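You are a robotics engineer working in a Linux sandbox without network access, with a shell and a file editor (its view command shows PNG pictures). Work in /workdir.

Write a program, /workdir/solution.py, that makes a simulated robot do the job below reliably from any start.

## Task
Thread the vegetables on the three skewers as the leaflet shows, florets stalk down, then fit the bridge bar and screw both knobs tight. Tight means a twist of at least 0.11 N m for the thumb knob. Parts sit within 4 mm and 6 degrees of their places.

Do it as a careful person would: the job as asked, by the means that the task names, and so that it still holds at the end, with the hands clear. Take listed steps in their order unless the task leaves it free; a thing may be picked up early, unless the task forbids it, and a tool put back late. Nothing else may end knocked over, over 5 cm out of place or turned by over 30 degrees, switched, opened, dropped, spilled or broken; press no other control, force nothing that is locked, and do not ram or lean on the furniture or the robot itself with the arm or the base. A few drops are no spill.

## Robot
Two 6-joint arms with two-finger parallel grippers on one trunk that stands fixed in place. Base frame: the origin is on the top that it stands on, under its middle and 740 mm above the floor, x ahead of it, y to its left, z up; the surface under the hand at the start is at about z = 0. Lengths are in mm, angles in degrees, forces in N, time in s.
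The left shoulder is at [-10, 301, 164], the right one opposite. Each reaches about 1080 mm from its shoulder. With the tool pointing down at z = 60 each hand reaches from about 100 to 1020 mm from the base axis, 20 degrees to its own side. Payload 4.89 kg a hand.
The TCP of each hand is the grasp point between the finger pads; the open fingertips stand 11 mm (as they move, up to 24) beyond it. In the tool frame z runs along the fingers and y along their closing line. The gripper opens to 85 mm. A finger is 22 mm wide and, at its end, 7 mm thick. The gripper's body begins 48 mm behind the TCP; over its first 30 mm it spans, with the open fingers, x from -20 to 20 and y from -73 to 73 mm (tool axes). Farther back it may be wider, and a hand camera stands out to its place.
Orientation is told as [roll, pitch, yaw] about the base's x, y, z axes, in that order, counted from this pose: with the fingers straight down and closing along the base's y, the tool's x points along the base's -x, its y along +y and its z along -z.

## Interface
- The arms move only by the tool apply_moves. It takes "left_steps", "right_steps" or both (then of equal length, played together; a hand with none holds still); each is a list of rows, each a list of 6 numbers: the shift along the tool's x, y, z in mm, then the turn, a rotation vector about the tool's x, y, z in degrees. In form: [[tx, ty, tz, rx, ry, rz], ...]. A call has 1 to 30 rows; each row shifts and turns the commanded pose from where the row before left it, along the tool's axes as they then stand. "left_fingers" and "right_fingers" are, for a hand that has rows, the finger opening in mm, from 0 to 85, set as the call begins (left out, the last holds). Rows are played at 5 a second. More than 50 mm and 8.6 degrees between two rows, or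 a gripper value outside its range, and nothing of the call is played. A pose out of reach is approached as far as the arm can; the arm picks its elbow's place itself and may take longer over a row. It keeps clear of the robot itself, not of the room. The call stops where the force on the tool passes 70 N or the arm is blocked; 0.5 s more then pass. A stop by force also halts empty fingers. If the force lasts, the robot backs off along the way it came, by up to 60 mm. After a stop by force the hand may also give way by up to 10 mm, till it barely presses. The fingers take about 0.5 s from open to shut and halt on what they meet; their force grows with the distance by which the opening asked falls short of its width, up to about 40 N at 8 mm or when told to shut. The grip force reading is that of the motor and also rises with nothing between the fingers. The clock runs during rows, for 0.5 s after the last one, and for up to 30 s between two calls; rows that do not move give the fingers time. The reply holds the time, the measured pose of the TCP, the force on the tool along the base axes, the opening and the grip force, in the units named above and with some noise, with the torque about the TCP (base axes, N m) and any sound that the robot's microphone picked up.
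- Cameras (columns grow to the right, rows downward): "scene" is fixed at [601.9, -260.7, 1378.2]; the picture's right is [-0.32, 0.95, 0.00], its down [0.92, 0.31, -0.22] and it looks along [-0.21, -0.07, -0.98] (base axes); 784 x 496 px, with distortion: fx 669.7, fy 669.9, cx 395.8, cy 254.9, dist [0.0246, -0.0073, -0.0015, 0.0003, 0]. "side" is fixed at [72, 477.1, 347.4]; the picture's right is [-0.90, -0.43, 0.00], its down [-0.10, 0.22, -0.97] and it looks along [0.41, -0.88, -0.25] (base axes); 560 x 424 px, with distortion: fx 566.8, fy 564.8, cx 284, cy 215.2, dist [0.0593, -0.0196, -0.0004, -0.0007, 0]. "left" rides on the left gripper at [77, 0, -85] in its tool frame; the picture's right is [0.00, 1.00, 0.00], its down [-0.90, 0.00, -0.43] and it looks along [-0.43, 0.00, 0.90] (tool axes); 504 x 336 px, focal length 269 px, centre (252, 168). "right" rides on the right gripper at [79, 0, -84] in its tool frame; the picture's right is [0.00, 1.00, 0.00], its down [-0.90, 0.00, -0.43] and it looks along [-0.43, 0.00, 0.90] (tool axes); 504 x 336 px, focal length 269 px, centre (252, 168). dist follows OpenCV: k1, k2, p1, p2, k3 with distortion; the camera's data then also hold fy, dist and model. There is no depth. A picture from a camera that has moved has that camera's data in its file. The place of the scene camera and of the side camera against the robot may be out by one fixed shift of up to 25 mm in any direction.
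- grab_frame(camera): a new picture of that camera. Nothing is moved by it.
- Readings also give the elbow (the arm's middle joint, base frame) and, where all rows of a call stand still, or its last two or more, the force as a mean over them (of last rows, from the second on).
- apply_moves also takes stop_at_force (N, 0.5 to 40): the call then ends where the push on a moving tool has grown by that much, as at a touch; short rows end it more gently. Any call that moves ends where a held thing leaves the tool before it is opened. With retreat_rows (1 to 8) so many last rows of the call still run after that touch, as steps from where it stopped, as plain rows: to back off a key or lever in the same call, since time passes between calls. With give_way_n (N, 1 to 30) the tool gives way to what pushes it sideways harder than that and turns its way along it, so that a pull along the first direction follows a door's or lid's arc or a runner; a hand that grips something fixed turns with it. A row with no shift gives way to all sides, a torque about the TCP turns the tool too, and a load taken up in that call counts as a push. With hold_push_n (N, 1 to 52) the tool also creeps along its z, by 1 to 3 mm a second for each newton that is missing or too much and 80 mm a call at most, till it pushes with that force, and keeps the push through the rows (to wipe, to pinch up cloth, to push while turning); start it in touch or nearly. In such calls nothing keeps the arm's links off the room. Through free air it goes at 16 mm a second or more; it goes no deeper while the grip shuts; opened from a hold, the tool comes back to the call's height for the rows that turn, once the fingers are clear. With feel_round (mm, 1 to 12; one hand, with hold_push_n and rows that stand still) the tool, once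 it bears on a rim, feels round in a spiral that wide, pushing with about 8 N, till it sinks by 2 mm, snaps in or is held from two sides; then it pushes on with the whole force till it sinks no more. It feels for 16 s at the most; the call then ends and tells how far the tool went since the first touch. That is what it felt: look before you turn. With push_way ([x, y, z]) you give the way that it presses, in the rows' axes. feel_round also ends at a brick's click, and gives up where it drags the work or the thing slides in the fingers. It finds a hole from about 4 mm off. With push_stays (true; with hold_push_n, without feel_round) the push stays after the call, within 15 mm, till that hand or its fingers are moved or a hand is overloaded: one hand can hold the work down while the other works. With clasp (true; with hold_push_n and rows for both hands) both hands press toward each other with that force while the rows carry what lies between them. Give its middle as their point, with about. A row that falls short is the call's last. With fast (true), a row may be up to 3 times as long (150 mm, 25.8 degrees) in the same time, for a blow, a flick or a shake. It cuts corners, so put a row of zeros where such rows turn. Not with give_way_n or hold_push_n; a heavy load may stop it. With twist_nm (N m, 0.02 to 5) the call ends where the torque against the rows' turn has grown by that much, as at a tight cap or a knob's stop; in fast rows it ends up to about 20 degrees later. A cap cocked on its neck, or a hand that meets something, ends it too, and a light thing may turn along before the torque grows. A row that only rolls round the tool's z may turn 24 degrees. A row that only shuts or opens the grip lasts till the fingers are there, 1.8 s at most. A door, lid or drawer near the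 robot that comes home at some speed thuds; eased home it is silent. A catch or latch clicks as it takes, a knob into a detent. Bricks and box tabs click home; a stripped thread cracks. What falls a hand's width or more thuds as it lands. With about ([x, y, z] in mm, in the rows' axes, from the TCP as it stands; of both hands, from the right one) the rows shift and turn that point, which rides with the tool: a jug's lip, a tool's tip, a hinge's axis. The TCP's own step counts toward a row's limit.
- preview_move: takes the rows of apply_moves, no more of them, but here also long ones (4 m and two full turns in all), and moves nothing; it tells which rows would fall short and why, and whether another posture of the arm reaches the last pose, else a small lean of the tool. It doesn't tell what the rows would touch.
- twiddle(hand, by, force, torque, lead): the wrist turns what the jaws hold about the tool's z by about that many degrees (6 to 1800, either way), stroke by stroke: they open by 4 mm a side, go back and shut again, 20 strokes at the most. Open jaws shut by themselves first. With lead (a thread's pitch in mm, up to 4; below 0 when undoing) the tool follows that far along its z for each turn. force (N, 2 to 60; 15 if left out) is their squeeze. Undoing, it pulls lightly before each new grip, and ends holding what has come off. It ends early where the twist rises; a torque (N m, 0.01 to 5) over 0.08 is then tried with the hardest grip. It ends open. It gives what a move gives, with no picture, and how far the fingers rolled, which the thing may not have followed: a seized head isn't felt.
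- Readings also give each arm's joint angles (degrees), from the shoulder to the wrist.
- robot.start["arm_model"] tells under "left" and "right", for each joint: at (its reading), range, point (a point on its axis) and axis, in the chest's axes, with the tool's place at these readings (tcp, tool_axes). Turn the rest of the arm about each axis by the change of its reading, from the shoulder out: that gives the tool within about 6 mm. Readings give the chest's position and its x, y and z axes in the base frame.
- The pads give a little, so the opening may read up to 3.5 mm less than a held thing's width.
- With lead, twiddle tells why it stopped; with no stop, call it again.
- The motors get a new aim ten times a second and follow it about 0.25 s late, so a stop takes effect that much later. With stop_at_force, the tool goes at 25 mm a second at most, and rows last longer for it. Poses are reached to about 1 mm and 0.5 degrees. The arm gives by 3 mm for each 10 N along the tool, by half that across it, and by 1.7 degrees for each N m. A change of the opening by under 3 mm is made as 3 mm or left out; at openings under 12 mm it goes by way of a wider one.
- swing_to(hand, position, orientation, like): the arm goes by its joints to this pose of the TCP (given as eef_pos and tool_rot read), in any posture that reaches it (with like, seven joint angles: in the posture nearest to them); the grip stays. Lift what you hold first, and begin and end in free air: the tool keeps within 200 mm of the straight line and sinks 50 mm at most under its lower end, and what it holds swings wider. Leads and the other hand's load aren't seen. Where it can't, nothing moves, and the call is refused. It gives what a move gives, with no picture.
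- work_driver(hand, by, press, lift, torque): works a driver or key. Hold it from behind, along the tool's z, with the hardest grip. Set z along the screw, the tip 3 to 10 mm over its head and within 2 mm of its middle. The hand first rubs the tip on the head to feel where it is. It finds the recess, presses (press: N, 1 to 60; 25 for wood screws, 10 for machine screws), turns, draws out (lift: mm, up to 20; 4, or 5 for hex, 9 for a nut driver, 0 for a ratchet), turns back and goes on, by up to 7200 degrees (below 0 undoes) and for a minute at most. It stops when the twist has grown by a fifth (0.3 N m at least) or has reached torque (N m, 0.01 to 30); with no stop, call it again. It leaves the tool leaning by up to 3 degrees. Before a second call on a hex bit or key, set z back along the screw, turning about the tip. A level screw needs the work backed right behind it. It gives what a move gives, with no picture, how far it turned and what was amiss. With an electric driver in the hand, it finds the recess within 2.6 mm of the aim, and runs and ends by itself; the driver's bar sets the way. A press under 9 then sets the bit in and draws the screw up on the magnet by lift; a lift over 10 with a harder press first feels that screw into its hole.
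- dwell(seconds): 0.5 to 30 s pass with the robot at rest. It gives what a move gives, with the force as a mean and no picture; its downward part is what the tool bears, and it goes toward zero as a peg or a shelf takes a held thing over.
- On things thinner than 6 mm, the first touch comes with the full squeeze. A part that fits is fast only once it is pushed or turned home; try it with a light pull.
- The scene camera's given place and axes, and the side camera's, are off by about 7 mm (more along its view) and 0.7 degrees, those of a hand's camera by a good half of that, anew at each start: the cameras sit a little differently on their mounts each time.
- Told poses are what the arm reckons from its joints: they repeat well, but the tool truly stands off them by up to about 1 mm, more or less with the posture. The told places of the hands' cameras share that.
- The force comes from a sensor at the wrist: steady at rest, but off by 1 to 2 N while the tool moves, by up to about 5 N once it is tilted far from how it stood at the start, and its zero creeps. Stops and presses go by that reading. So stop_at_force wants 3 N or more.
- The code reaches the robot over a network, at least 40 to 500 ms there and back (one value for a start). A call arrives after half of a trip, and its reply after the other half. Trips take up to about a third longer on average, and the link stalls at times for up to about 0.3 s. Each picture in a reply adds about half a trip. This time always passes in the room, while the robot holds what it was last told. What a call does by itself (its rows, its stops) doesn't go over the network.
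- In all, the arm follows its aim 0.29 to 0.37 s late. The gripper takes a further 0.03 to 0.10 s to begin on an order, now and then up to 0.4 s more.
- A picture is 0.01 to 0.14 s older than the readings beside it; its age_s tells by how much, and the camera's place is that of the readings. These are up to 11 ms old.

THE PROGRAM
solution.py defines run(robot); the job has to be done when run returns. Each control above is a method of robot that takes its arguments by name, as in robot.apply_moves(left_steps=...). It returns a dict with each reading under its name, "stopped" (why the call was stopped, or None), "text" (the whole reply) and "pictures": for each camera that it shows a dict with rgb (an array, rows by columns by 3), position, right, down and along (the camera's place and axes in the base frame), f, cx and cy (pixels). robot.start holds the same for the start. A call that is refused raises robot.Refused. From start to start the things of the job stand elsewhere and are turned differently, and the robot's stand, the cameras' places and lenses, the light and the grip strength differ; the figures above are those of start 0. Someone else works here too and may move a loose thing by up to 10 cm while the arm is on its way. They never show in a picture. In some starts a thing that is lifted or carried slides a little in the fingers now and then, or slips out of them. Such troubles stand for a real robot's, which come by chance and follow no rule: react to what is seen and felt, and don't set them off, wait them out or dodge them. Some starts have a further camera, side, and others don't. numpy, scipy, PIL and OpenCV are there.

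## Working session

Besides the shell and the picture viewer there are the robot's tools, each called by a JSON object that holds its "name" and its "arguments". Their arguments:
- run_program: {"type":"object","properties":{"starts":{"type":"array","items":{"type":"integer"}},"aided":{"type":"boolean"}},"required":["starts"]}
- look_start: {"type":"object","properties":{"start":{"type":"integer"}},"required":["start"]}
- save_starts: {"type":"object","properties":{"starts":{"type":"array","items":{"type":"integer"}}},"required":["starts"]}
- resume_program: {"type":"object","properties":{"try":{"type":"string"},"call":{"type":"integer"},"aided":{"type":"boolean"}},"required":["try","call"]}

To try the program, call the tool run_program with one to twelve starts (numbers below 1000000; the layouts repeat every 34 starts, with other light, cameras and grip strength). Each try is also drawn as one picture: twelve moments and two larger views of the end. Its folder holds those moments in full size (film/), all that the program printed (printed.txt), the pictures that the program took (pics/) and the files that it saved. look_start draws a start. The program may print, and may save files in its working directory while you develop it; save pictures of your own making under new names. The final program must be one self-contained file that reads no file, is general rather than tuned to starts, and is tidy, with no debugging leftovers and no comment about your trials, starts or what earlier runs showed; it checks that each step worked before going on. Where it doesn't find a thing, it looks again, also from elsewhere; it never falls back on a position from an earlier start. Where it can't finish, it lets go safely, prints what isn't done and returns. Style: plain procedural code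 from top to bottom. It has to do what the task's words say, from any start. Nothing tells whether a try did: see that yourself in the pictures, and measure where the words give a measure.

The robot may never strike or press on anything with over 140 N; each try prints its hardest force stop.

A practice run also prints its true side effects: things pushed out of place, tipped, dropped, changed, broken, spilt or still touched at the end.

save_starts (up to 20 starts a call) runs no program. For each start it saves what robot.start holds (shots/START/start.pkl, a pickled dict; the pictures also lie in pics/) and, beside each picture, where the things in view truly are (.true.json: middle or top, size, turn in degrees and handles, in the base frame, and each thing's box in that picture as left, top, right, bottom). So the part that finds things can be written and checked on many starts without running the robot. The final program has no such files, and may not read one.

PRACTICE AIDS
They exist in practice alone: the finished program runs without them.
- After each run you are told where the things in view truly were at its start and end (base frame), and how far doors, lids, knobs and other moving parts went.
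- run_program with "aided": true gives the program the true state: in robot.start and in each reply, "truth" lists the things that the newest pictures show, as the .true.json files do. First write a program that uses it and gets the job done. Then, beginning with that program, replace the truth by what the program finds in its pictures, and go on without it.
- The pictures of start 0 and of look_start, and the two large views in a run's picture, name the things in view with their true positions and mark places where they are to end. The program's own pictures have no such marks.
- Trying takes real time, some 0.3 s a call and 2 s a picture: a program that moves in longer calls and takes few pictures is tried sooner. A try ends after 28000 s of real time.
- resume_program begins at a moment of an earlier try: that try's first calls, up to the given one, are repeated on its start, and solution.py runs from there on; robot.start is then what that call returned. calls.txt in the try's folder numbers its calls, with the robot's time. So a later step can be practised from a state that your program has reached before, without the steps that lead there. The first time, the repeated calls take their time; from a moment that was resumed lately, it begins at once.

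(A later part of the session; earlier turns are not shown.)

```bash
cd /workdir && cat src/c_view.py src/d_calib.py src/e_fit.py
```

```text
# ---------------------------------------------------------------- pictures

WOOD_TINT = np.array([0.22, -0.28])
BALL = unit(np.array([way for way in itertools.product((-1.0, 0.0, 1.0), repeat=3) if any(way)]))


def camera_pose(picture):
    axes = np.array([picture["right"], picture["down"], picture["along"]], float).T
    return make_pose(picture["position"], Rotation.from_matrix(axes).as_matrix())


def project(view, points):
    local = (points - view["eye"][:3, 3]) @ view["eye"][:3, :3]
    return view["f"] * local[..., :2] / np.maximum(local[..., 2:], 1.0) + view["middle"]


def rays(view, pixels):
    flat = (np.asarray(pixels, float) - view["middle"]) / view["f"]
    return unit(np.concatenate([flat, np.ones_like(flat[..., :1])], -1)) @ view["eye"][:3, :3].T


def sample(image, pixels):
    """The image's values at these places, between the pixels too; 0 outside."""
    where = np.clip(pixels - 0.5, -10, 5000).astype(np.float32).reshape(-1, pixels.shape[-2], 2)
    values = cv2.remap(np.asarray(image, np.float32), where, None, cv2.INTER_LINEAR)
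    return values.reshape(pixels.shape[:-1] + image.shape[2:])


def blot_out(mask, view, points):
    """Clears the pixels that a convex body with these corners hides."""
    points = np.asarray(points, float)
    points = points[(points - view["eye"][:3, 3]) @ view["eye"][:3, 2] > 15]
    if len(points) > 2:
        pixels = np.clip((project(view, points) - 0.5) * 16, -3e5, 3e5).round().astype(np.int32)
        cv2.fillConvexPoly(mask, cv2.convexHull(pixels), 0, shift=4)


def colour_gains(images):
    """Gains that make white neutral and give the table its usual brightness."""
    pixels = np.vstack([cv2.blur(image.astype(np.float32), (5, 5))[::3, ::3].reshape(-1, 3) for image in images])
    pixels = pixels[(pixels.max(1) > 60) & (pixels.max(1) < 245)] + 1
    tint = np.log(pixels[:, ::2] / pixels[:, 1:2])
    counts = ndimage.gaussian_filter(np.histogram2d(*tint.T, bins=200, range=[[-1, 1], [-1, 1]])[0], 2.5)
    pairs = counts * np.roll(counts, -np.round(WOOD_TINT * 100).astype(int), (0, 1))
    white = (np.array(np.unravel_index(np.argmax(pairs), pairs.shape)) - 99.5) / 100
    wood = np.linalg.norm(tint - white - WOOD_TINT, axis=1) < 0.08
    return np.exp([-white[0], 0, -white[1]]) * 105 / np.median(pixels[wood, 1])


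def clear_of_robot(view):
    """The pixels that neither the fingers nor the arms hide."""
    y, tip = view["opening"] / 2, fingertip(view["opening"])
    mask = np.ones(view["raw"].shape[:2], np.uint8)
    for side in (-1, 1):
        for wide, ys, zs in ((11, (0, 8), (0, -38)), (9, (0, 13), (-7, -38)), (16, (1, 34), (-38, -60))):
            corners = [(x, side * (y + b), tip + c) for x in (-wide, wide) for b in ys for c in zs]
            blot_out(mask, view, carry(view["tool"], np.array(corners)))
    for end, other_end, radius in view["arms"] + MAST:
        blot_out(mask, view, (np.linspace(end, other_end, 6)[:, None] + radius * BALL).reshape(-1, 3))
    return mask


def make_view(cell, hand, picture):
    """A hand camera's picture with even colours and with the camera's corrected place."""
    view = {"hand": hand, "raw": picture["rgb"], "told": camera_pose(picture), "f": picture["f"],
            "middle": np.array([picture["cx"], picture["cy"]]), "opening": opening_of(cell, hand),
            "tool": camera_pose(picture) @ np.linalg.inv(cell["mount"][hand]),
            "arms": [(end[0], other_end[0], radius) for arm in SIDE
                     for end, other_end, radius in arm_links(cell, arm, joints_of(cell, arm))[1][:4 if arm == hand else 8]]}
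    develop(cell, view)
    return view


def ramp(values, zero, one):
    return np.clip((values - zero) / (one - zero), 0, 1)


def colour_maps(rgb):
    """For each material, how much each pixel looks like it, from 0 to 1."""
    soft = cv2.GaussianBlur(rgb, (0, 0), 0.8) + 4
    light = soft[..., 1]
    red, blue = [np.log(soft[..., k] / light) * (1 + 0.55 * ramp(light, 130, 235)) for k in (0, 2)]
    green = -red - 0.82 * blue
    plain = ramp(abs(green), 0.11, 0.06)
    maps = {"wood": plain * ramp(red, 0.08, 0.13) * ramp(light, 22, 32),
            "white": ramp(abs(green), 0.055, 0.03) * ramp(abs(red), 0.08, 0.05) * ramp(light, 60, 85),
            "tray": ramp(blue - red, 0.07, 0.16) * ramp(green, 0.3, 0.2) * ramp(green, -0.2, -0.12),
            "corn": ramp(red, 0.1, 0.17) * ramp(red, 0.6, 0.48) * ramp(green, 0.1, 0.2) * ramp(light, 32, 48),
            "pale": ramp(red, 0.17, 0.12) * ramp(green, 0.025, 0.06) * ramp(light, 45, 70),
            "peel": ramp(red, 0.22, 0.15) * ramp(green, 0.09, 0.17) * ramp(light, 85, 60),
            "pepper": ramp(green, -0.25, -0.55) * ramp(blue, -0.55, -0.4),
            "knob": ramp(light, 105, 75) * ramp(red, 0.15, 0.08) * ramp(blue - red, 0.2, 0.13) * ramp(green, 0.15, 0.09)}
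    maps["flesh"] = maps["pale"] * ramp(green, 0.11, 0.16)
    maps["courgette"] = np.maximum(maps["peel"], maps["flesh"] * ramp(red + 0.13 * blue, 0.025, 0.005))
    maps["floret"] = maps["pale"] * ramp(green, 0.17, 0.12)
    maps["knob"] = np.maximum(maps["knob"], ramp(light, 45, 30) * ramp(abs(green), 0.25, 0.15))
    maps["metal"] = ramp(abs(green), 0.1, 0.05) * ramp(abs(red), 0.12, 0.07) * ramp(light, 35, 55)
    return maps


def develop(cell, view):
    hand = view["hand"]
    view["eye"] = view["told"] @ cell["camera_error"][hand]
    gains = cell["gains"][hand].astype(np.float32)
    view["rgb"] = np.minimum(view["raw"] * gains, 255 * gains.min())
    view["maps"] = colour_maps(view["rgb"])
    view["tone"] = np.sqrt(cv2.GaussianBlur(view["rgb"], (0, 0), 0.6))
    margin = 5 if hand in cell["calibrated"] else 25
    view["free"] = cv2.erode(clear_of_robot(view), cv2.getStructuringElement(cv2.MORPH_ELLIPSE, (margin, margin)))


def look(cell, hand):
    return make_view(cell, hand, cell["robot"].grab_frame(camera=hand)["pictures"][hand])


def sight_is_free(cell, hand, joints, target):
    """For rows of joint angles: whether nothing big stands between the hand's camera and the target."""
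    pose, links = arm_links(cell, hand, joints)
    eye = (pose @ cell["mount"][hand])[:, :3, 3]
    line = target + np.linspace(0.12, 0.9, 12)[:, None] * (eye - target)[:, None]
    gap = room_distance(cell, line)
    if cell["stand"] is not None and np.linalg.norm(target - cell["stand"][:3, 3]) > 75:
        gap = np.minimum(gap, stand_distance(cell, line) + 6)
    for end, other_end, radius in links[:4] + arm_links(cell, OTHER[hand], joints_of(cell, OTHER[hand]))[1]:
        gap = np.minimum(gap, rod_distance(line, end[:, None], other_end[:, None]) - radius)
    return gap.min(axis=1) > 14


def viewpoints(cell, hand, target, away, earlier=(), slant=25.0):
    """Tool poses that show the target from a side other than the earlier views', the handiest first."""
    mount = cell["mount"][hand]
    axes = np.array([tool_axes(roll, pitch, yaw) for yaw in range(-180, 180, 20) for pitch in (-35, -18, 0, 22, 45)
                     for roll in (-25, 0, 25)])
    spots = unit(np.array([[x, y, 1.0] for x in (-0.4, 0, 0.4) for y in (-0.25, 0.0)])) * away
    ways = (axes @ mount[:3, :3] @ spots.T).transpose(0, 2, 1).reshape(-1, 3)
    axes, off_middle = np.repeat(axes, len(spots), axis=0), np.tile(np.linalg.norm(spots[:, :2], axis=1) / away, len(axes))
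    poses = make_pose(target - ways - axes @ mount[:3, 3], axes)
    joints, good = solve_joints(cell, hand, poses)
    steep = np.degrees(np.arccos(-ways[:, 2] / away))
    cost = (np.linalg.norm((joints - joints_of(cell, hand)) * JOINT_SWEEP, axis=1) / 25 + abs(steep - slant)
            + 15 * off_middle + 0.2 * np.degrees(np.arccos(np.clip(-axes[:, 2, 2], -1, 1))))
    for view in earlier:
        apart = np.degrees(np.arccos(np.clip(unit(ways) @ unit(target - view["eye"][:3, 3]), -1, 1)))
        cost += 2.5 * np.maximum(42 - apart, 0)
    order = np.array([k for k in np.argsort(cost) if good[k] and steep[k] < 58], int)
    for first in range(0, len(order), 400):
        some = order[first:first + 400]
        good = (clearance(cell, hand, joints[some], 85.0, floor=52.0) > 5) & sight_is_free(cell, hand, joints[some], target)
        if good.any():
            return poses[some][good]
    return poses[:0]


def look_at(cell, hand, target, away, earlier=(), slant=25.0, fingers=85.0, load=None):
    """Takes a picture of the target from about so far away, or from farther where there is no room."""
    for farther in (0, 60, 140):
        for pose in viewpoints(cell, hand, target, away + farther, earlier, slant)[:32:8]:
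            if travel(cell, hand, pose, fingers, load):
                return look(cell, hand)
    return None


# ---------------------------------------------------------------- how a hand's camera sits on its mount

def features(view):
    if "features" not in view:
        grey = np.clip(view["rgb"].mean(2), 0, 255).astype(np.uint8)
        finder = cv2.SIFT_create(700, contrastThreshold=0.02, enable_precise_upscale=True)
        points, looks = finder.detectAndCompute(grey, cv2.erode(view["free"], np.ones((9, 9), np.uint8)))
        view["features"] = np.reshape([point.pt for point in points], (-1, 2)) + 0.5, looks
    return view["features"]


def meeting(eye, way, other_eye, other_way):
    """For pairs of sight lines: by how much they miss each other (radians), and where they come closest."""
    base = other_eye - eye
    normal, other_normal = np.cross(unit(base), way), np.cross(unit(base), other_way)
    miss = np.sum(normal * other_way, -1) / np.sqrt(np.sum(normal ** 2 + other_normal ** 2, -1) + 1e-9)
    across = np.cross(way, other_way)
    reach = np.sum(np.cross(base, other_way) * across, -1) / (np.sum(across ** 2, -1) + 1e-12)
    return miss, eye + reach[..., None] * way


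def shared_points(view, other):
    """The pixels at which two views show the same spots."""
    (pixels, looks), (other_pixels, other_looks) = features(view), features(other)
    if min(len(pixels), len(other_pixels)) < 10 or np.linalg.norm(view["eye"][:3, 3] - other["eye"][:3, 3]) < 30:
        return np.zeros((0, 2, 2))
    pairs = np.reshape([(pixels[best.queryIdx], other_pixels[best.trainIdx])
                        for best, second in cv2.BFMatcher().knnMatch(looks, other_looks, k=2)
                        if best.distance < 0.75 * second.distance], (-1, 2, 2))
    miss, spots = meeting(view["eye"][:3, 3], rays(view, pairs[:, 0]), other["eye"][:3, 3], rays(other, pairs[:, 1]))
    return pairs[(abs(miss) < 0.035) & (spots[:, 2] > -40) & (spots[:, 2] < 0.8 * view["eye"][2, 3])]


def calibrate(cell, hand, views):
    """Finds the camera's true place on the hand, as that at which the views' sight lines meet best."""
    told, ways, weights = [], [], []
    for view, other in itertools.combinations(views, 2):
        pairs = shared_points(view, other)
        if len(pairs) >= 10:
            told += [(view["told"], other["told"])] * len(pairs)
            ways += list(unit(np.concatenate([(pairs - view["middle"]) / view["f"], np.ones((len(pairs), 2, 1))], -1)))
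            weights += [view["f"] * min(1.0, np.sqrt(40 / len(pairs)))] * len(pairs)
    if len(told) < 60:
        return False
    told, ways = np.array(told), np.array(ways)

    def misses(error):
        eyes = told @ make_pose(error[:3], turn(error[3:]))
        sight = np.einsum("nkij,nkj->nki", eyes[..., :3, :3], ways)
        return np.r_[weights * meeting(eyes[:, 0, :3, 3], sight[:, 0], eyes[:, 1, :3, 3], sight[:, 1])[0],
                     error / [15, 15, 15, 1.5, 1.5, 1.5]]

    error = np.zeros(6)
    for scale in (2.0, 0.3):
        error = optimize.least_squares(misses, error, loss="cauchy", f_scale=scale).x
    cell["camera_error"][hand] = make_pose(error[:3], turn(error[3:]))
    cell["calibrated"].add(hand)
    for view in views:
        develop(cell, view)
    return True


# ---------------------------------------------------------------- fitting a shape to its edges in the pictures

def rings(*levels, x=0.0, half=(0.0, 0.0)):
    """Points on circles (radius, z) round the z axis; with half, on rectangles with corners that round."""
    angle = (np.arange(32) + 0.5) * np.pi / 16
    way = np.c_[np.cos(angle), np.sin(angle)]
    return np.vstack([np.c_[radius * way + np.sign(way) * half + [x, 0], np.full(32, z)] for radius, z in levels])


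def both_faces(radius, z, material, role, **shape):
    return [(rings((radius, side * z), **shape), material, role) for side in (1, -1)]


# Each shape is a list of convex pieces: their points, their material, and what they are.
SHAPE = {
    "corn": [(rings((19.6, -11), (20.8, -8), (20.8, 8), (19.6, 11)), "corn", "body")]
    + both_faces(15.3, 11, "pale", "face") + both_faces(3.7, 11, "pale", "hole"),
    "courgette": [(rings((19.5, -10), (19.5, 10)), "courgette", "body")]
    + both_faces(19.0, 10, "flesh", "face") + both_faces(3.7, 10, "pale", "hole"),
    "pepper": [(rings((5.5, -6), (7.5, -3), (7.5, 2), (4.5, 6), half=(10.3, 10.3)), "pepper", "body")]
    + both_faces(0.8, 6, "pepper", "hole", half=(2.7, 2.7)),
    "floret": [(rings((14, -6), (18, -3), (19.3, 2), (18, 7), (14, 12), (7, 15.5)), "floret", "body"),
               (rings((10.5, -16), (11.5, -8)), "pale", "body"), (rings((3.9, 15.5)), "pale", "hole"),
               (rings((3.9, -16)), "pale", "hole"), (rings((10.5, -16)), "flesh", "face")],
    "knob": [(rings((13.3, -8.5), (13.3, 7), (9, 8.5)), "knob", "body")],
    "bar": both_faces(0.1, 5, "metal", "face", half=(81.9, 10.9))
    + [hole for x in (-SKEWER_PITCH, 0, SKEWER_PITCH) for hole in both_faces(3.9, 5, "metal", "hole", x=x)],
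    "stand": [(rings((12, 14), half=(91.7, 37)), "tray", "body")]}


def corners_of(kind, pose):
    return carry(pose, np.vstack([points for points, _, _ in SHAPE[kind]]))


def contours(kind, pose, view):
    """Where the shape's edges should show: points on them, their outward directions, material and role."""
    found, hulls = [], []
    eye = (view["eye"][:3, 3] - pose[:3, 3]) @ pose[:3, :3]
    for points, material, role in SHAPE[kind]:
        if role != "body" and unit(eye - points.mean(0))[2] * np.sign(points[0, 2]) < 0.3:
            continue
        points = carry(pose, points)
        pixels = project(view, points).astype(np.float32)
        order = cv2.convexHull(pixels, returnPoints=False)[:, 0]
        sides = pixels[np.roll(order, -1)] - pixels[order]
        run = np.r_[0, np.cumsum(np.linalg.norm(sides, axis=1) + 1e-6)]
        count = int(np.clip(run[-1] / 4, 12, 140))
        marks = (np.arange(count) + 0.5) * run[-1] / count
        side = np.searchsorted(run, marks) - 1
        share = ((marks - run[side]) / np.diff(run)[side])[:, None]
        points = (1 - share) * points[order[side]] + share * points[np.roll(order, -1)[side]]
        found.append((points, unit(sides[side] @ [[0, -1], [1, 0]]), material, role))
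        hulls.append(pixels[order] if role == "body" else None)
    for number, (points, outward, material, role) in enumerate(found):
        pixels = project(view, points)
        shown = np.min([sample(view["free"], pixels + step * outward) for step in (-3, 3)], axis=0) > 0.9
        for other, hull in enumerate(hulls):
            if role == "body" and hull is not None and other != number:
                shown &= [cv2.pointPolygonTest(hull, pixel, False) < 0 for pixel in (pixels + 2 * outward).tolist()]
        if shown.any():
            yield points[shown], outward[shown], material, role


def nearest_edges(view, pixels, outward, material, role, reach):
    """How far out from these pixels the material's edge truly lies, and how plain it is there, from 0 to 1."""
    steps = np.arange(-2 * reach - 5, 2 * reach + 6) / 2
    line = pixels[:, None] + steps[:, None] * outward[:, None]
    tone, inside = sample(view["tone"], line), sample(view["maps"][material], line)
    rise = tone[:, 7:-3] - tone[:, 3:-7]
    if role == "hole":
        strength = np.maximum(rise.sum(-1), 0) / 1.7 * (0.3 + 0.7 * inside[:, 10:])
    else:
        strength = np.linalg.norm(rise, axis=-1) * np.maximum(inside[:, :-10] - 0.85 * inside[:, 10:], 0)
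    steps = steps[5:-5]
    best = np.argmax(strength / (1 + (steps / reach) ** 2), axis=1)
    peak = strength[np.arange(len(best)), best]
    near = np.maximum(strength - 0.6 * peak[:, None], 0) * (abs(steps - steps[best][:, None]) <= 1.5) + 1e-9
    return near @ steps / near.sum(1), ramp(peak, 0.1, 0.7)


def fit_shape(kind, pose, views, slack, reaches=(12, 8, 5, 4, 3, 3), slack_axes=np.eye(3)):
    """Moves the shape from this pose till its edges lie on those in the views. slack tells how far it may be
    off along and about the axes. Returns the pose and, for each role, the share of edges that agree."""
    first = pose
    stiff = np.diag(1 / np.asarray(slack, float)) @ np.kron(np.eye(2), slack_axes.T)
    for reach in reaches:
        slopes, offsets, weights, roles = [np.zeros((0, 6))], [[]], [[]], []
        for view in views:
            for points, outward, material, role in contours(kind, pose, view):
                pixels = project(view, points)
                offset, plain = nearest_edges(view, pixels, outward, material, role, reach)
                slope = np.stack([np.sum((project(view, points + 0.1 * axis) - pixels) * outward, 1) * 10 for axis in np.eye(3)], 1)
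                slopes.append(np.c_[slope, np.radians(np.cross(points - pose[:3, 3], slope))])
                offsets.append(offset)
                weights.append(plain)
                roles += [role] * len(points)
        slopes, offsets, weights, roles = np.vstack(slopes), np.hstack(offsets), np.hstack(weights), np.array(roles)
        strayed = np.r_[pose[:3, 3] - first[:3, 3], turn_between(pose[:3, :3].T, first[:3, :3].T)]
        change = np.zeros(6)
        for _ in range(4):
            trust = 0.4 * weights / (1 + ((offsets - slopes @ change) / (reach / 3)) ** 2)
            change = np.linalg.solve((slopes.T * trust) @ slopes + stiff.T @ stiff,
                                     (slopes.T * trust) @ offsets - stiff.T @ stiff @ strayed)
        pose = make_pose(pose[:3, 3] + change[:3], turn(change[3:]) @ pose[:3, :3])
    agree = weights / (1 + ((offsets - slopes @ change) / 1.5) ** 4)
    scores = {role: float(agree[roles == role].mean()) for role in set(roles)}
    scores["all"] = float(agree.sum() / (len(agree) + 3))
    return pose, scores
```

```bash
cd /workdir && cat src/f_find.py src/g_survey.py
```

```text
# ---------------------------------------------------------------- finding things on the table

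MAP_STEP = 3.0
MAP_X, MAP_Y = np.arange(-40.0, 790.0, MAP_STEP), np.arange(-1080.0, 520.0, MAP_STEP)
MAP = np.stack(np.broadcast_arrays(MAP_X[:, None], MAP_Y, 0.0), -1)
LEAFLET_LIMIT = 495.0


def map_cells(points):
    cells = np.round((points[..., :2] - MAP[0, 0, :2]) / MAP_STEP).astype(int)
    return tuple(np.moveaxis(np.clip(cells, 0, np.array(MAP.shape[:2]) - 1), -1, 0))


def seen_as(views, points, material):
    """For each point, whether some view shows this material right behind it."""
    return np.max([sample(view["maps"][material] * view["free"], project(view, points)) for view in views], axis=0) > 0.6


def measure_room(cell):
    """Takes the walls to stand where the wood ends, and leaflets where the far strip of the table is hidden."""
    wood = ndimage.binary_opening(seen_as(cell["survey"], MAP, "wood"), np.ones((3, 3)))
    rows, columns = MAP_Y[wood[MAP_X > 60].sum(0) > 12], MAP_X[wood.sum(1) > 12]
    cell["side_wall"] = min(cell["arm_extent"], rows.min(initial=0.0) - 6)
    cell["far_wall"] = max(LEAFLET_LIMIT + 200, columns.max(initial=0.0) + 6)
    hidden = ndimage.label((wood[(MAP_X > 630) & (MAP_X < 680)].sum(0) < 3) & (MAP_Y > cell["side_wall"]))[0]
    fronts = np.max(wood * np.where(MAP_X < 630, MAP_X, 0)[:, None], axis=0)
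    cell["leaflets"] = [(max(LEAFLET_LIMIT, np.percentile(fronts[run][8:-8], 85) - 2), MAP_Y[run][0] - 3, MAP_Y[run][-1] + 3)
                        for run, in ndimage.find_objects(hidden) if len(MAP_Y[run]) > 30]


def clear_of_furniture(cell, view):
    """The pixels that neither the robot, a leaflet nor a threaded part hides."""
    mask = view["free"].copy()
    for front, low, high in cell["leaflets"]:
        blot_out(mask, view, [(front + back, y, z) for y in np.linspace(low, high, 12)
                              for back, z in ((0, 0), (45, 90), (90, 180), (135, 265), (230, 0))])
    for shoulder in cell["shoulder"].values():
        blot_out(mask, view, rings((79, 0), (79, 22)) + shoulder * [1, 1, 0])
    for index, stack in enumerate(cell["stacks"]):
        if stack:
            blot_out(mask, view, rings((23, COLLAR_TOP), (23, stack_top(cell, index))) + skewer_foot(cell["stand"], index))
    if cell["bar_on"]:
        blot_out(mask, view, carry(cell["stand"], rings((3, 100), (3, 132), half=(82, 12))))
    return mask


def top_view(cell, views, z=15.0):
    """The views laid out as one map from above: each material's share, and how well each spot was seen."""
    points, total, maps = MAP + z * UP, np.zeros(MAP.shape[:2]), {}
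    for view in views:
        sight = view["eye"][:3, 3] - points
        steep, pixels = unit(sight)[..., 2], project(view, points)
        weight = sample(clear_of_furniture(cell, view), pixels) * ramp(steep, 0.55, 1.0) ** 2 * (sight @ view["eye"][:3, 2] < -30)
        total += weight
        for name in ("wood", "white", "tray", "metal", "corn", "courgette", "peel", "flesh", "pepper", "floret", "knob"):
            maps[name] = maps.get(name, 0) + weight * sample(view["maps"][name], pixels)
    on_table = (MAP[..., 1] > cell["side_wall"] + 8) & (MAP[..., 0] < cell["far_wall"] - 8) & (total > 0.01)
    return dict({name: (share * on_table / (total + 1e-6)).astype(np.float32) for name, share in maps.items()}, seen=total)


def mean_round(image, outer, inner=0.0):
    steps = np.arange(-20, 21) * MAP_STEP
    off = np.hypot(steps[:, None], steps)
    ring = (off <= outer) & (off >= inner)
    return cv2.filter2D(image, -1, ring / ring.sum())


def peaks(score, least, apart):
    """The map's cells with the highest scores, best first."""
    cells = np.argwhere((score == ndimage.maximum_filter(score, 5)) & (score > least))
    kept = []
    for spot in sorted(map(tuple, cells), key=lambda spot: -score[spot])[:200]:
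        if all(np.linalg.norm(MAP[spot] - MAP[other]) > apart for other in kept):
            kept.append(spot)
    return kept


def best_box(image, inner, outer):
    """For each cell, how well a box of these half sizes stands out from its surround, and its best heading."""
    steps = np.arange(-42, 43) * MAP_STEP
    headings, scores = np.arange(-180, 0, 5), []
    for angle in np.radians(headings):
        x = abs(steps[:, None] * np.cos(angle) + steps * np.sin(angle))
        y = abs(steps * np.cos(angle) - steps[:, None] * np.sin(angle))
        box = (x < inner[0]) & (y < inner[1])
        surround = (x < outer[0]) & (y < outer[1]) & ((x > inner[0] + 6) | (y > inner[1] + 6))
        scores.append(cv2.filter2D(image, -1, box / box.sum() - surround / surround.sum()))
    return np.max(scores, axis=0), headings[np.argmax(scores, axis=0)]


def candidates(chart, kind):
    """Rough poses of what looks like this kind in the map, with their scores, best first."""
    if kind == "stand":
        score, angle = best_box(chart["tray"], (100, 46), (116, 62))
    elif kind == "bar":
        score, angle = best_box(chart["metal"], (79, 8), (92, 22))
    else:
        radius, angle = WIDTH[kind] / 2, np.zeros(MAP.shape[:2])
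        score = mean_round(chart[kind], radius - 2) - mean_round(chart[kind], radius + 14, radius + 8)
        if kind == "corn":
            score *= 1.4
        elif kind != "pepper":
            score -= 2 * mean_round(chart["corn"], 22)
    z = HEIGHT.get(kind, 0.0) / 2
    return [(make_pose(MAP[spot] + z * UP, turn(angle[spot] * UP)), score[spot]) for spot in peaks(score, 0.25, 30)]


def note_parts(cell, chart, kinds):
    """Brings the list of loose parts up to date with what the map shows."""
    for kind in kinds:
        found = candidates(chart, kind)[:8]
        known = [part for part in cell["parts"] if part["kind"] == kind]
        cell["parts"] = [part for part in cell["parts"] if part["kind"] != kind]
        for part in known:
            in_sight = ndimage.minimum_filter(chart["seen"], 17)[map_cells(part["pose"][:3, 3])] > 0.15
            if not in_sight or any(distance(part["pose"], pose) < 25 for pose, _ in found):
                cell["parts"].append(part)
        for pose, score in found:
            if all(distance(part["pose"], pose) >= 25 for part in known):
                cell["parts"].append({"kind": kind, "pose": pose, "score": score, "hands failed": []})


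def measure_stand(cell, views):
    """Finds the stand by its tray's outline, where it was or else anywhere in the views. Returns whether it did."""
    views = [dict(view, free=clear_of_furniture(cell, view)) for view in views]
    for guess in ("as before", "anew"):
        roughs = [cell["stand"]] if guess == "as before" else [pose for pose, _ in candidates(top_view(cell, views), "stand")[:1]]
        for rough in roughs:
            if rough is not None:
                pose, scores = fit_shape("stand", rough, views, [20, 20, 0.01, 0.01, 0.01, 10], (20, 12, 6, 3, 3))
                if scores["all"] > 0.68:
                    cell["stand"] = make_pose(pose[:3, 3] * [1, 1, 0], turn((heading(pose) % 180 - 180) * UP))
                    return True
    return False


def lying_ways(kind):
    """The turns in which a part of this kind may lie, the usual ones first."""
    spins = (0, 30, 60) if kind == "pepper" else (0,)
    yield [turn(spin * UP) for spin in spins]
    leans = {"floret": (25, 56, 90, 125), "bar": ()}.get(kind, (25, 55, 90))
    yield ([turn(way * UP) @ turn([lean, 0, 0]) @ turn(spin * UP) for lean in leans for way in range(0, 360, 45) for spin in spins[:2]]
           + [turn([180, 0, 0])] * (kind == "floret"))


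def measure_part(kind, rough, views):
    """A loose part's pose from close views, with its score."""
    best, best_score = rough, 0.0
    for ways in lying_ways(kind):
        for way in ways:
            pose = make_pose(rough[:3, 3], rough[:3, :3] @ way)
            pose, scores = fit_shape(kind, pose, views, [15, 15, 8, 15, 15, 25], (14, 10, 6, 4, 3))
            score = (2 * scores["all"] + scores.get("hole", scores["all"])) / 3
            if score > best_score:
                best, best_score = pose, score
        if best_score > 0.68:
            break
    return settle(kind, best, views), best_score


def settle(kind, pose, views):
    """Refines a loose part's pose; one that lies nearly flat on the table or a board is taken to do so exactly."""
    if kind not in ("floret", "knob") and pose[2, 2] < 0:
        pose = pose @ make_pose([0, 0, 0], turn([180, 0, 0]))
    pose, scores = fit_shape(kind, pose, views, [5, 5, 5, 8, 8, 8], (4, 3, 3))
    foot = pose[2, 3] - HEIGHT[kind] / 2
    level = min((0.0, BOARD_TOP), key=lambda z: abs(z - foot))
    if tilt(pose) < (20 if kind == "bar" else 14) and abs(level - foot) < 4:
        flat = make_pose(pose[:3, 3] + (level - foot) * UP, turn(heading(pose) * UP))
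        flat, flat_scores = fit_shape(kind, flat, views, [5, 5, 0.05, 0.05, 0.05, 8], (4, 3, 3))
        if flat_scores["all"] > scores["all"] - (0.2 if tilt(pose) < 8 and kind != "bar" else 0.05):
            return flat
    return pose


# ---------------------------------------------------------------- looking round

def begin(robot):
    start = robot.start
    cell = {"robot": robot, "reading": start, "stand": None, "stacks": [[], [], []], "bar_on": False, "tight": [], "parts": [],
            "hand": None, "hold": None, "calibrated": set(), "camera_error": {hand: np.eye(4) for hand in SIDE},
            "shoulder": {hand: np.add(start["arm_model"][hand]["point"][0], start["chest position"]) for hand in SIDE},
            "gains": {hand: colour_gains([start["pictures"][hand]["rgb"]]) for hand in SIDE}}
    cell["mount"] = {hand: np.linalg.inv(pose_of(cell, hand)) @ camera_pose(start["pictures"][hand]) for hand in SIDE}
    cell["survey"] = [make_view(cell, hand, start["pictures"][hand]) for hand in SIDE]
    links = arm_links(cell, "right", joints_of(cell, "right"))[1]
    cell["arm_extent"] = min(min(end[0, 1], other_end[0, 1]) - radius for end, other_end, radius in links)
    measure_room(cell)
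    return cell


def take_over(cell, hand):
    """Gives this hand the table, with the other arm out of its way."""
    if not (park(cell, OTHER[hand]) or park(cell, hand) and park(cell, OTHER[hand])):
        return False
    cell["hand"] = hand
    return True


def scan(cell, hand, targets, away, slant=10.0):
    views = []
    for target in targets:
        view = look_at(cell, hand, np.array(target, float), away, slant=slant)
        if view is not None:
            views.append(view)
    return views


def learn_camera(cell, hand):
    """Looks at the stand with the hand turned several ways, to learn its camera's place and colours."""
    views = []
    for roll, pitch, yaw, z in ((0, -10, 0, 250), (0, -5, -55, 230), (22, 0, -20, 210), (0, 20, 0, 200), (-22, 0, 20, 210), (0, -5, 55, 230)):
        place = cell["stand"][:3, 3] + [-pitch - 20, -2 * roll, z]
        if travel(cell, hand, make_pose(place, tool_axes(roll, pitch, 0) @ turn(yaw * UP)), 85):
            views.append(look(cell, hand))
    own = views + [view for view in cell["survey"] if view["hand"] == hand]
    cell["gains"][hand] = colour_gains([view["raw"] for view in own])
    return calibrate(cell, hand, own) and measure_stand(cell, views)


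def use_hand(cell, hand):
    return take_over(cell, hand) and (hand in cell["calibrated"] or learn_camera(cell, hand))


def survey(cell, again=0):
    """Looks over the table from the left to the wall, each time again from other places, and notes all that it shows."""
    views, y = [], 250.0 - 70 * (again % 3)
    columns = [(470, 200), (560, 330, 140), (400, 130, 600)][again % 3]
    while True:
        hand = "left" if y > -470 and (y > -250 or cell["side_wall"] > -700) else "right"
        if take_over(cell, hand):
            row = scan(cell, hand, [(x, y, 0) for x in columns], 330 if again else 400, 20 if again else 10)
            views, cell["survey"], columns = views + row, cell["survey"] + row, columns[::-1]
            measure_room(cell)
        if y < cell["side_wall"] + 130:
            break
        y = max(y - 240, cell["side_wall"] + 100)
    stands = [pose for pose, score in candidates(top_view(cell, views), "stand")[:1] if score > 0.45] if views else []
    if not stands:
        return False
    if cell["stand"] is None or distance(cell["stand"], stands[0]) > 20:
        cell["stand"] = stands[0]
    if not use_hand(cell, "left" if cell["stand"][1, 3] > -330 else "right"):
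        return False
    measure_room(cell)
    cell["chart"] = top_view(cell, views)
    note_parts(cell, cell["chart"], HEIGHT)
    return True


def look_round(cell, kind, place):
    """Looks from two sides for a part that was moved or dropped near this place."""
    views = []
    for away in (340, 300):
        view = look_at(cell, cell["hand"], place * [1, 1, 0], away, views, slant=18)
        views += [view] if view else []
    if views:
        measure_stand(cell, views)
        note_parts(cell, top_view(cell, views), [kind])
```

```bash
cd /workdir && cat src/h_grasp.py
```

```text
# ---------------------------------------------------------------- taking a part

SQUEEZE = {"corn": 3.0, "courgette": 4.0, "pepper": 3.1, "floret": 3.6, "knob": 8.5, "bar": 8.0}
GRIP_DEPTH = {"corn": 8.5, "courgette": 7.5, "pepper": 3.5, "floret": 10.0, "knob": 5.5, "bar": 2.5}
MOST_LEAN = 55.0
LIFT = 70.0


def plain_grip(kind, askew=0.0):
    """A part's pose in the tool frame when it is taken as usual."""
    return make_pose([0, 0, fingertip(WIDTH[kind]) - GRIP_DEPTH[kind]], turn([0, -askew, 0]) @ TOOL_DOWN)


def width_along(kind, pose, line):
    return np.ptp(corners_of(kind, pose) @ line)


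def closing_lines(kind, pose):
    """The directions, square to the part's hole and nearly level, along which the fingers can close on it, with their costs."""
    angles = np.array([90, 270]) if kind == "bar" else np.arange(0, 360, 15)
    costs = 1.5 * (angles % 90 != 0) + 1.5 * (angles % 45 != 0) if kind == "pepper" else 0.0 * angles
    if kind not in ("pepper", "bar"):
        angles = angles + np.degrees(np.arctan2(-pose[2, 0], pose[2, 1]))
    lines = turn(angles[:, None] * UP)[:, :, 0] @ pose[:3, :3].T
    return [(line, cost + 8 * abs(line[2])) for line, cost in zip(lines, costs) if abs(line[2]) < 0.45]


def finger_points(opening, width):
    return np.array([(x, side * (opening / 2 + out), fingertip(width) - back) for side in (-1, 1) for x in (-11.5, 0, 11.5)
                     for out, back in ((0, 0), (8.5, 0), (14, 12), (22, 34))])


def open_to_view(views, points):
    """For each point, whether some view shows bare table, board or tray behind it, with the point above that."""
    z = points[..., 2]
    return ((seen_as(views, points, "wood") & (z > 1.5)) | (seen_as(views, points, "white") & (z > BOARD_TOP + 1.5))
            | (seen_as(views, points, "tray") & (z > TRAY_FLOOR + 1.5)) | (z > 46))


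def grasp_choices(kind, pose):
    """Tool poses that would take the part, with their way of approach, the part's width, its lean in the hand, and their costs."""
    choices = []
    for line, line_cost in closing_lines(kind, pose):
        up, width = unit(UP - line[2] * line), width_along(kind, pose, line)
        along_hole = np.degrees(np.arctan2(np.cross(up, pose[:3, 2]) @ line, up @ pose[:3, 2]))
        leans = [0, 10, -10, 20, -20, 30, -30, 42, -42, MOST_LEAN, -MOST_LEAN] + [along_hole] * int(2 < abs(along_hole) < 60)
        for lean in leans:
            z = -turn(lean * line) @ up
            axes = np.c_[np.cross(line, z), line, z]
            askew = (lean - along_hole + 180) % 360 - 180
            slides = (0, 22, -22) if kind == "bar" else (0,)
            for slide, short in itertools.product(slides, (0, 1.5, 3, 5, 7.5, 10)):
                aside = -np.sign(axes[2, 0]) * min(abs(lean) / 8, 5.5)
                place = pose[:3, 3] + (slide * pose[:3, 0] if kind == "bar" else 2.0 * (kind == "floret") * pose[:3, 2])
                depth = GRIP_DEPTH[kind] - short
                if depth > -2.5 * min(abs(lean) / 20, 1):
                    tool = make_pose(place - axes @ [aside, 0, fingertip(width) - depth], axes)
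                    cost = line_cost + 0.04 * abs(lean) + 0.08 * abs(askew) + 0.5 * short + 0.1 * abs(slide)
                    choices.append((tool, up, round(width), askew, cost))
    return [np.array(column) for column in zip(*choices)]


def over_clutter(cell, poses, balls, below):
    """For each tool pose, whether one of these balls comes lower than that over something other than bare table or board."""
    points = carry(poses, balls[:, :3])
    bare = ndimage.minimum_filter(cell["chart"]["wood"] + cell["chart"]["white"], 7) > 0.6
    for part in cell["parts"]:
        bare &= np.linalg.norm(MAP[..., :2] - part["pose"][:2, 3], axis=-1) > 30
    return np.any((points[..., 2] - balls[:, 3] < below) & ~bare[map_cells(points)], axis=-1)


def plan_grasps(cell, hand, kind, pose, index, views=()):
    """The best ways to take the part, as (cost, tool pose, way of approach, opening)."""
    choices = grasp_choices(kind, pose)
    if not choices:
        return []
    tools, ups, widths, askews, costs = choices
    steps = np.round(askews / 5) * 5
    for step in set(steps):
        costs[steps == step] += 0 if plan_threading(cell, hand, kind, plain_grip(kind, step), index) else 8
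    plans = []
    for width, extra in itertools.product(set(widths), (15.0, 9.0)):
        opening, points = width + extra, carry(tools, finger_points(width + extra, width))
        total = costs + (15 - extra) / 4 + 4 * over_clutter(cell, tools, hand_balls(opening)[12:], 30)
        if views:
            total += 2.5 * np.sum(~open_to_view(views, points), axis=1)
        good = np.flatnonzero((widths == width) & (points[..., 2].min(1) > 1.5) & (total < 60))
        for height in (0.0, LIFT, LIFT / 2):
            if len(good):
                room = feasible(cell, hand, shifted(tools[good], height * ups[good]), opening, floor=-15.0)
                total[good] += 0.04 * np.maximum(8 - room, 0) + 0.5 * np.maximum(-room, 0)
                good = good[room > -5]
        plans += [(total[k], tools[k], ups[k], opening) for k in good]
    if not plans:
        return []
    way = np.linalg.norm((solve_joints(cell, hand, [plan[1] for plan in plans])[0] - joints_of(cell, hand)) * JOINT_SWEEP, axis=1)
    return [plans[k] for k in np.argsort([plan[0] for plan in plans] + way / 400)]


def plan_drag(cell, hand, part):
    """Ways to draw a part to where the fingers get round it, as (cost, tool pose on its top, shift), best first."""
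    kind, place = part["kind"], part["pose"][:3, 3]
    shifts = np.array([turn(way * UP)[0] * far for way in range(0, 360, 30) for far in (45, 80)])
    bare = cell["chart"]["wood" if place[2] < HEIGHT[kind] / 2 + 5 or tilt(part["pose"]) > 5 else "white"] > 0.6
    bare |= np.linalg.norm(MAP[..., :2] - place[:2], axis=-1) < 36
    track = place + np.linspace(0, 1, 8)[:, None, None, None] * shifts[:, None] + rings((WIDTH[kind] / 2 + 2, 0))
    blocked = np.mean(~bare[map_cells(track)], axis=(0, 2))
    grips = np.array([tool_axes(0, lean, way) for way in range(0, 360, 30) for lean in (0, 20, -20, 40, -40)])
    tools = make_pose((place + shifts)[:, None] - 18 * grips[:, :, 2], grips)
    ways = sum(np.sum(feasible(as_if_parked(cell, OTHER[arm]), arm, tools, 55.0, floor=-15.0) > 0, axis=1) for arm in SIDE)
    worth = np.log(ways + 0.1) - 40 * blocked - np.linalg.norm(shifts, axis=1) / 100
    axes = np.array([tool_axes(roll, pitch, way) for way in range(0, 360, 15) for roll in range(-50, 51, 25) for pitch in range(-40, 41, 20)])
    tips = np.array([(x, y, fingertip(0.0)) for x in (-11, 0, 11) for y in (-7, 0, 7)]) @ axes.transpose(0, 2, 1)
    low = tips[..., 2:] < tips[..., 2:].min(1, keepdims=True) + 1
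    top = np.r_[place[:2], corners_of(kind, part["pose"])[:, 2].max()]
    tools = make_pose(top - np.sum(tips * low, 1) / low.sum(1), axes)
    room = np.min([feasible(cell, hand, shifted(tools, by * UP), 0.0) for by in (30, -5)], axis=0)
    tools, room, plans = tools[room > -4], room[room > -4], []
    for k in np.argsort(-worth)[:4 if len(tools) else 0]:
        left = np.min([room] + [feasible(cell, hand, shifted(tools, by), 0.0) for by in (shifts[k] / 2, shifts[k], shifts[k] + 30 * UP)], axis=0)
        costs = 4 * (worth.max() - worth[k]) + 8 * (1 + tools[:, 2, 2]) + np.maximum(12 - left, 0)
        plans += [(cost, tool, shifts[k]) for cost, tool in zip(costs[left > -4], tools[left > -4])]
    return sorted(plans, key=lambda plan: plan[0])


def choose_hand(cell, part, index):
    costs = {}
    for hand in SIDE:
        alone = as_if_parked(cell, OTHER[hand])
        plans = plan_grasps(alone, hand, part["kind"], part["pose"], index)
        costs[hand] = plans[0][0] if plans else 40 + min((plan[0] for plan in plan_drag(alone, hand, part)), default=100)
        costs[hand] += 3 * (hand != cell["hand"]) + 5 * part["hands failed"].count(hand)
    return min(costs, key=costs.get)


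def examine(cell, hand, part):
    """Looks at the part closely from two sides and measures its pose. Returns the views, or None if it isn't there."""
    kind, views = part["kind"], []
    for _ in range(2):
        view = look_at(cell, hand, part["pose"][:3, 3], 220 if kind == "bar" else 185, views)
        views += [view] if view else []
    if not views:
        return None
    near = [pose for pose, _ in candidates(top_view(cell, views), kind) if distance(pose, part["pose"]) < 25]
    pose, score = measure_part(kind, near[0], views) if near else (None, 0)
    if score < 0.56:
        return None
    part["pose"] = pose
    return views


def drag(cell, hand, part):
    """Draws a part out of a corner with the shut fingertips resting lightly on it."""
    for _, tool, shift in plan_drag(cell, hand, part)[:20:4]:
        if travel(cell, hand, shifted(tool, 30 * UP), 0.0, onward=np.array([tool, shifted(tool, shift)])):
            if move_straight(cell, hand, shifted(tool, -6 * UP), 3, stop_at_force=3):
                touching = pose_of(cell, hand)
                move_straight(cell, hand, shifted(touching, shift), 4, hold_push_n=4, push_way=list(-touching[2, :3]))
                part["pose"] = shifted(part["pose"], shift)
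            lift(cell, hand, 32 * UP)
            return


def holds(cell):
    """Whether the part that was taken is still between the fingers."""
    hold = cell["hold"]
    return (hold is not None and cell["reading"][hold["hand"] + "_grip_force"] > 2.5
            and opening_of(cell, hold["hand"]) > hold["width"] - SQUEEZE[hold["kind"]] - 6)


def close_on(cell, hand, kind, width):
    """Closes the fingers just enough to hold the part without bruising it. Returns whether they found it."""
    for tighter in (0.0, 1.5, 3.0):
        if tighter:
            set_fingers(cell, hand, opening_of(cell, hand) + 4)
        play(cell, hand, [STILL] * 5, width - SQUEEZE[kind] - tighter)
        if cell["reading"][hand + "_grip_force"] > 6:
            return abs(opening_of(cell, hand) - width) < 6
    return False


def measure_hold(cell, view):
    """Measures how the part sits in the fingers, where it may have slid down or swung."""
    kind, tool = cell["hold"]["kind"], view["tool"]
    expected = tool @ cell["hold"]["grip"]
    across = unit(tool[:3, 1] * [1, 1, 0])
    axes = np.c_[np.cross(across, UP), across, UP]
    pose, scores = fit_shape(kind, expected, [view], [1.0, 0.7, 0.1, 0.3, 0.3, 1], (6, 4, 3, 3), axes)
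    best = scores["all"] + 0.02
    for aside, down, lean in itertools.product((-7, 0, 7), (0, 5, 10), (-25, -12, 0, 12, 25)):
        guess = make_pose(expected[:3, 3] + axes @ [aside, 0, -down], turn(lean * tool[:3, 1]) @ expected[:3, :3])
        other, scores = fit_shape(kind, guess, [view], [0.7, 0.7, 4, 0.5, 1.5, 1], (12, 8, 5, 3, 3), axes)
        score = scores["all"] - 0.006 * abs(lean) - 0.01 * abs(aside)
        off = np.linalg.norm(project(view, corners_of(kind, other)) - project(view, corners_of(kind, expected)), axis=1).mean()
        if off > 3 and score > best:
            pose, best = other, score
    cell["hold"]["grip"] = np.linalg.inv(tool) @ pose


def take(cell, hand, part, index, views):
    """Picks the part up. Returns whether the fingers closed on it."""
    kind, plans = part["kind"], plan_grasps(cell, hand, part["kind"], part["pose"], index, views)
    if not plans or part["hands failed"].count(hand) == 2:
        drag(cell, hand, part)
        return False
    for _, tool, up, opening in plans[:40:5]:
        if travel(cell, hand, shifted(tool, LIFT * up), opening, onward=tool[None]):
            break
    else:
        return False
    view = look(cell, hand)
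    if fit_shape(kind, part["pose"], [view], [1, 1, 1, 1, 1, 1], (4, 3))[1]["all"] < 0.35:
        return False
    before, part["pose"] = part["pose"], settle(kind, part["pose"], views + [view])
    tool, width = shifted(tool, part["pose"][:3, 3] - before[:3, 3]), width_along(kind, part["pose"], tool[:3, 1])
    stopped = move_straight(cell, hand, shifted(tool, 6 * up), 6, stop_at_force=6) or move_straight(cell, hand, tool, 3, stop_at_force=6)
    if (not stopped or np.linalg.norm(pose_of(cell, hand)[:3, 3] - tool[:3, 3]) < 2.5) and close_on(cell, hand, kind, width):
        grip = np.linalg.inv(pose_of(cell, hand)) @ part["pose"]
        upright = turn(np.degrees(np.cross(grip[:3, 2], unit(grip[:3, 2] * [1, 0, 1]))))
        cell["hold"] = {"hand": hand, "kind": kind, "width": width, "grip": make_pose(grip[:3, 3] * [1, 0, 1], upright @ grip[:3, :3])}
        cell["parts"] = [other for other in cell["parts"] if other is not part]
    else:
        set_fingers(cell, hand, opening)
    lift(cell, hand, LIFT * up)
    return cell["hold"] is not None


def put_down(cell):
    """Sets the held part down on bare table near the stand, as nearly upright as the hand can lean, and lets it go."""
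    hand, kind, grip, width = [cell["hold"][name] for name in ("hand", "kind", "grip", "width")]
    askew = np.degrees(np.arctan2(-grip[0, 2], -grip[2, 2]))
    axes = turn(np.arange(0, 360, 20)[:, None] * UP) @ TOOL_DOWN @ turn([0, -np.clip(askew, -MOST_LEAN, MOST_LEAN), 0])
    bare = cell["chart"]["wood"] > 0.8
    for part in cell["parts"]:
        bare &= np.linalg.norm(MAP[..., :2] - part["pose"][:2, 3], axis=-1) > (85 if part["kind"] == "bar" else 25)
    bare &= (stand_distance(cell, MAP + 20 * UP) > 25) & (room_distance(cell, MAP) > 50) & (MAP[..., 0] > 180)
    room = np.minimum(ndimage.distance_transform_edt(bare) * MAP_STEP, 95 if kind == "bar" else 50)
    score = room - 0.08 * np.linalg.norm(MAP - cell["stand"][:3, 3], axis=-1) + 100 * (room > 30)
    load, opening = load_balls(kind, grip), width + 12
    for spot in peaks(score, 60, 40)[:25]:
        tools = make_pose(MAP[spot] - axes @ grip[:3, 3], axes)
        lowest = np.minimum(corners_of(kind, tools @ grip)[..., 2].min(1), carry(tools, finger_points(opening, width))[..., 2].min(1) - 1)
        tools = shifted(tools, -lowest[:, None] * UP)
        left = np.minimum(feasible(cell, hand, tools, opening, floor=-15.0), feasible(cell, hand, shifted(tools, LIFT * UP), opening, load))
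        left -= 50 * over_clutter(cell, tools, np.vstack([hand_balls(opening), load]), 30)
        order = np.argsort(np.linalg.norm((solve_joints(cell, hand, tools)[0] - joints_of(cell, hand)) * JOINT_SWEEP, axis=1))
        for tool in [tools[k] for k in order if left[k] > 3][:2]:
            if holds(cell) and travel(cell, hand, shifted(tool, LIFT * UP), load=load, onward=tool[None]):
                move_straight(cell, hand, shifted(tool, -1.5 * UP), 5, stop_at_force=4)
                set_fingers(cell, hand, opening)
                lift(cell, hand, LIFT * UP)
                return
```

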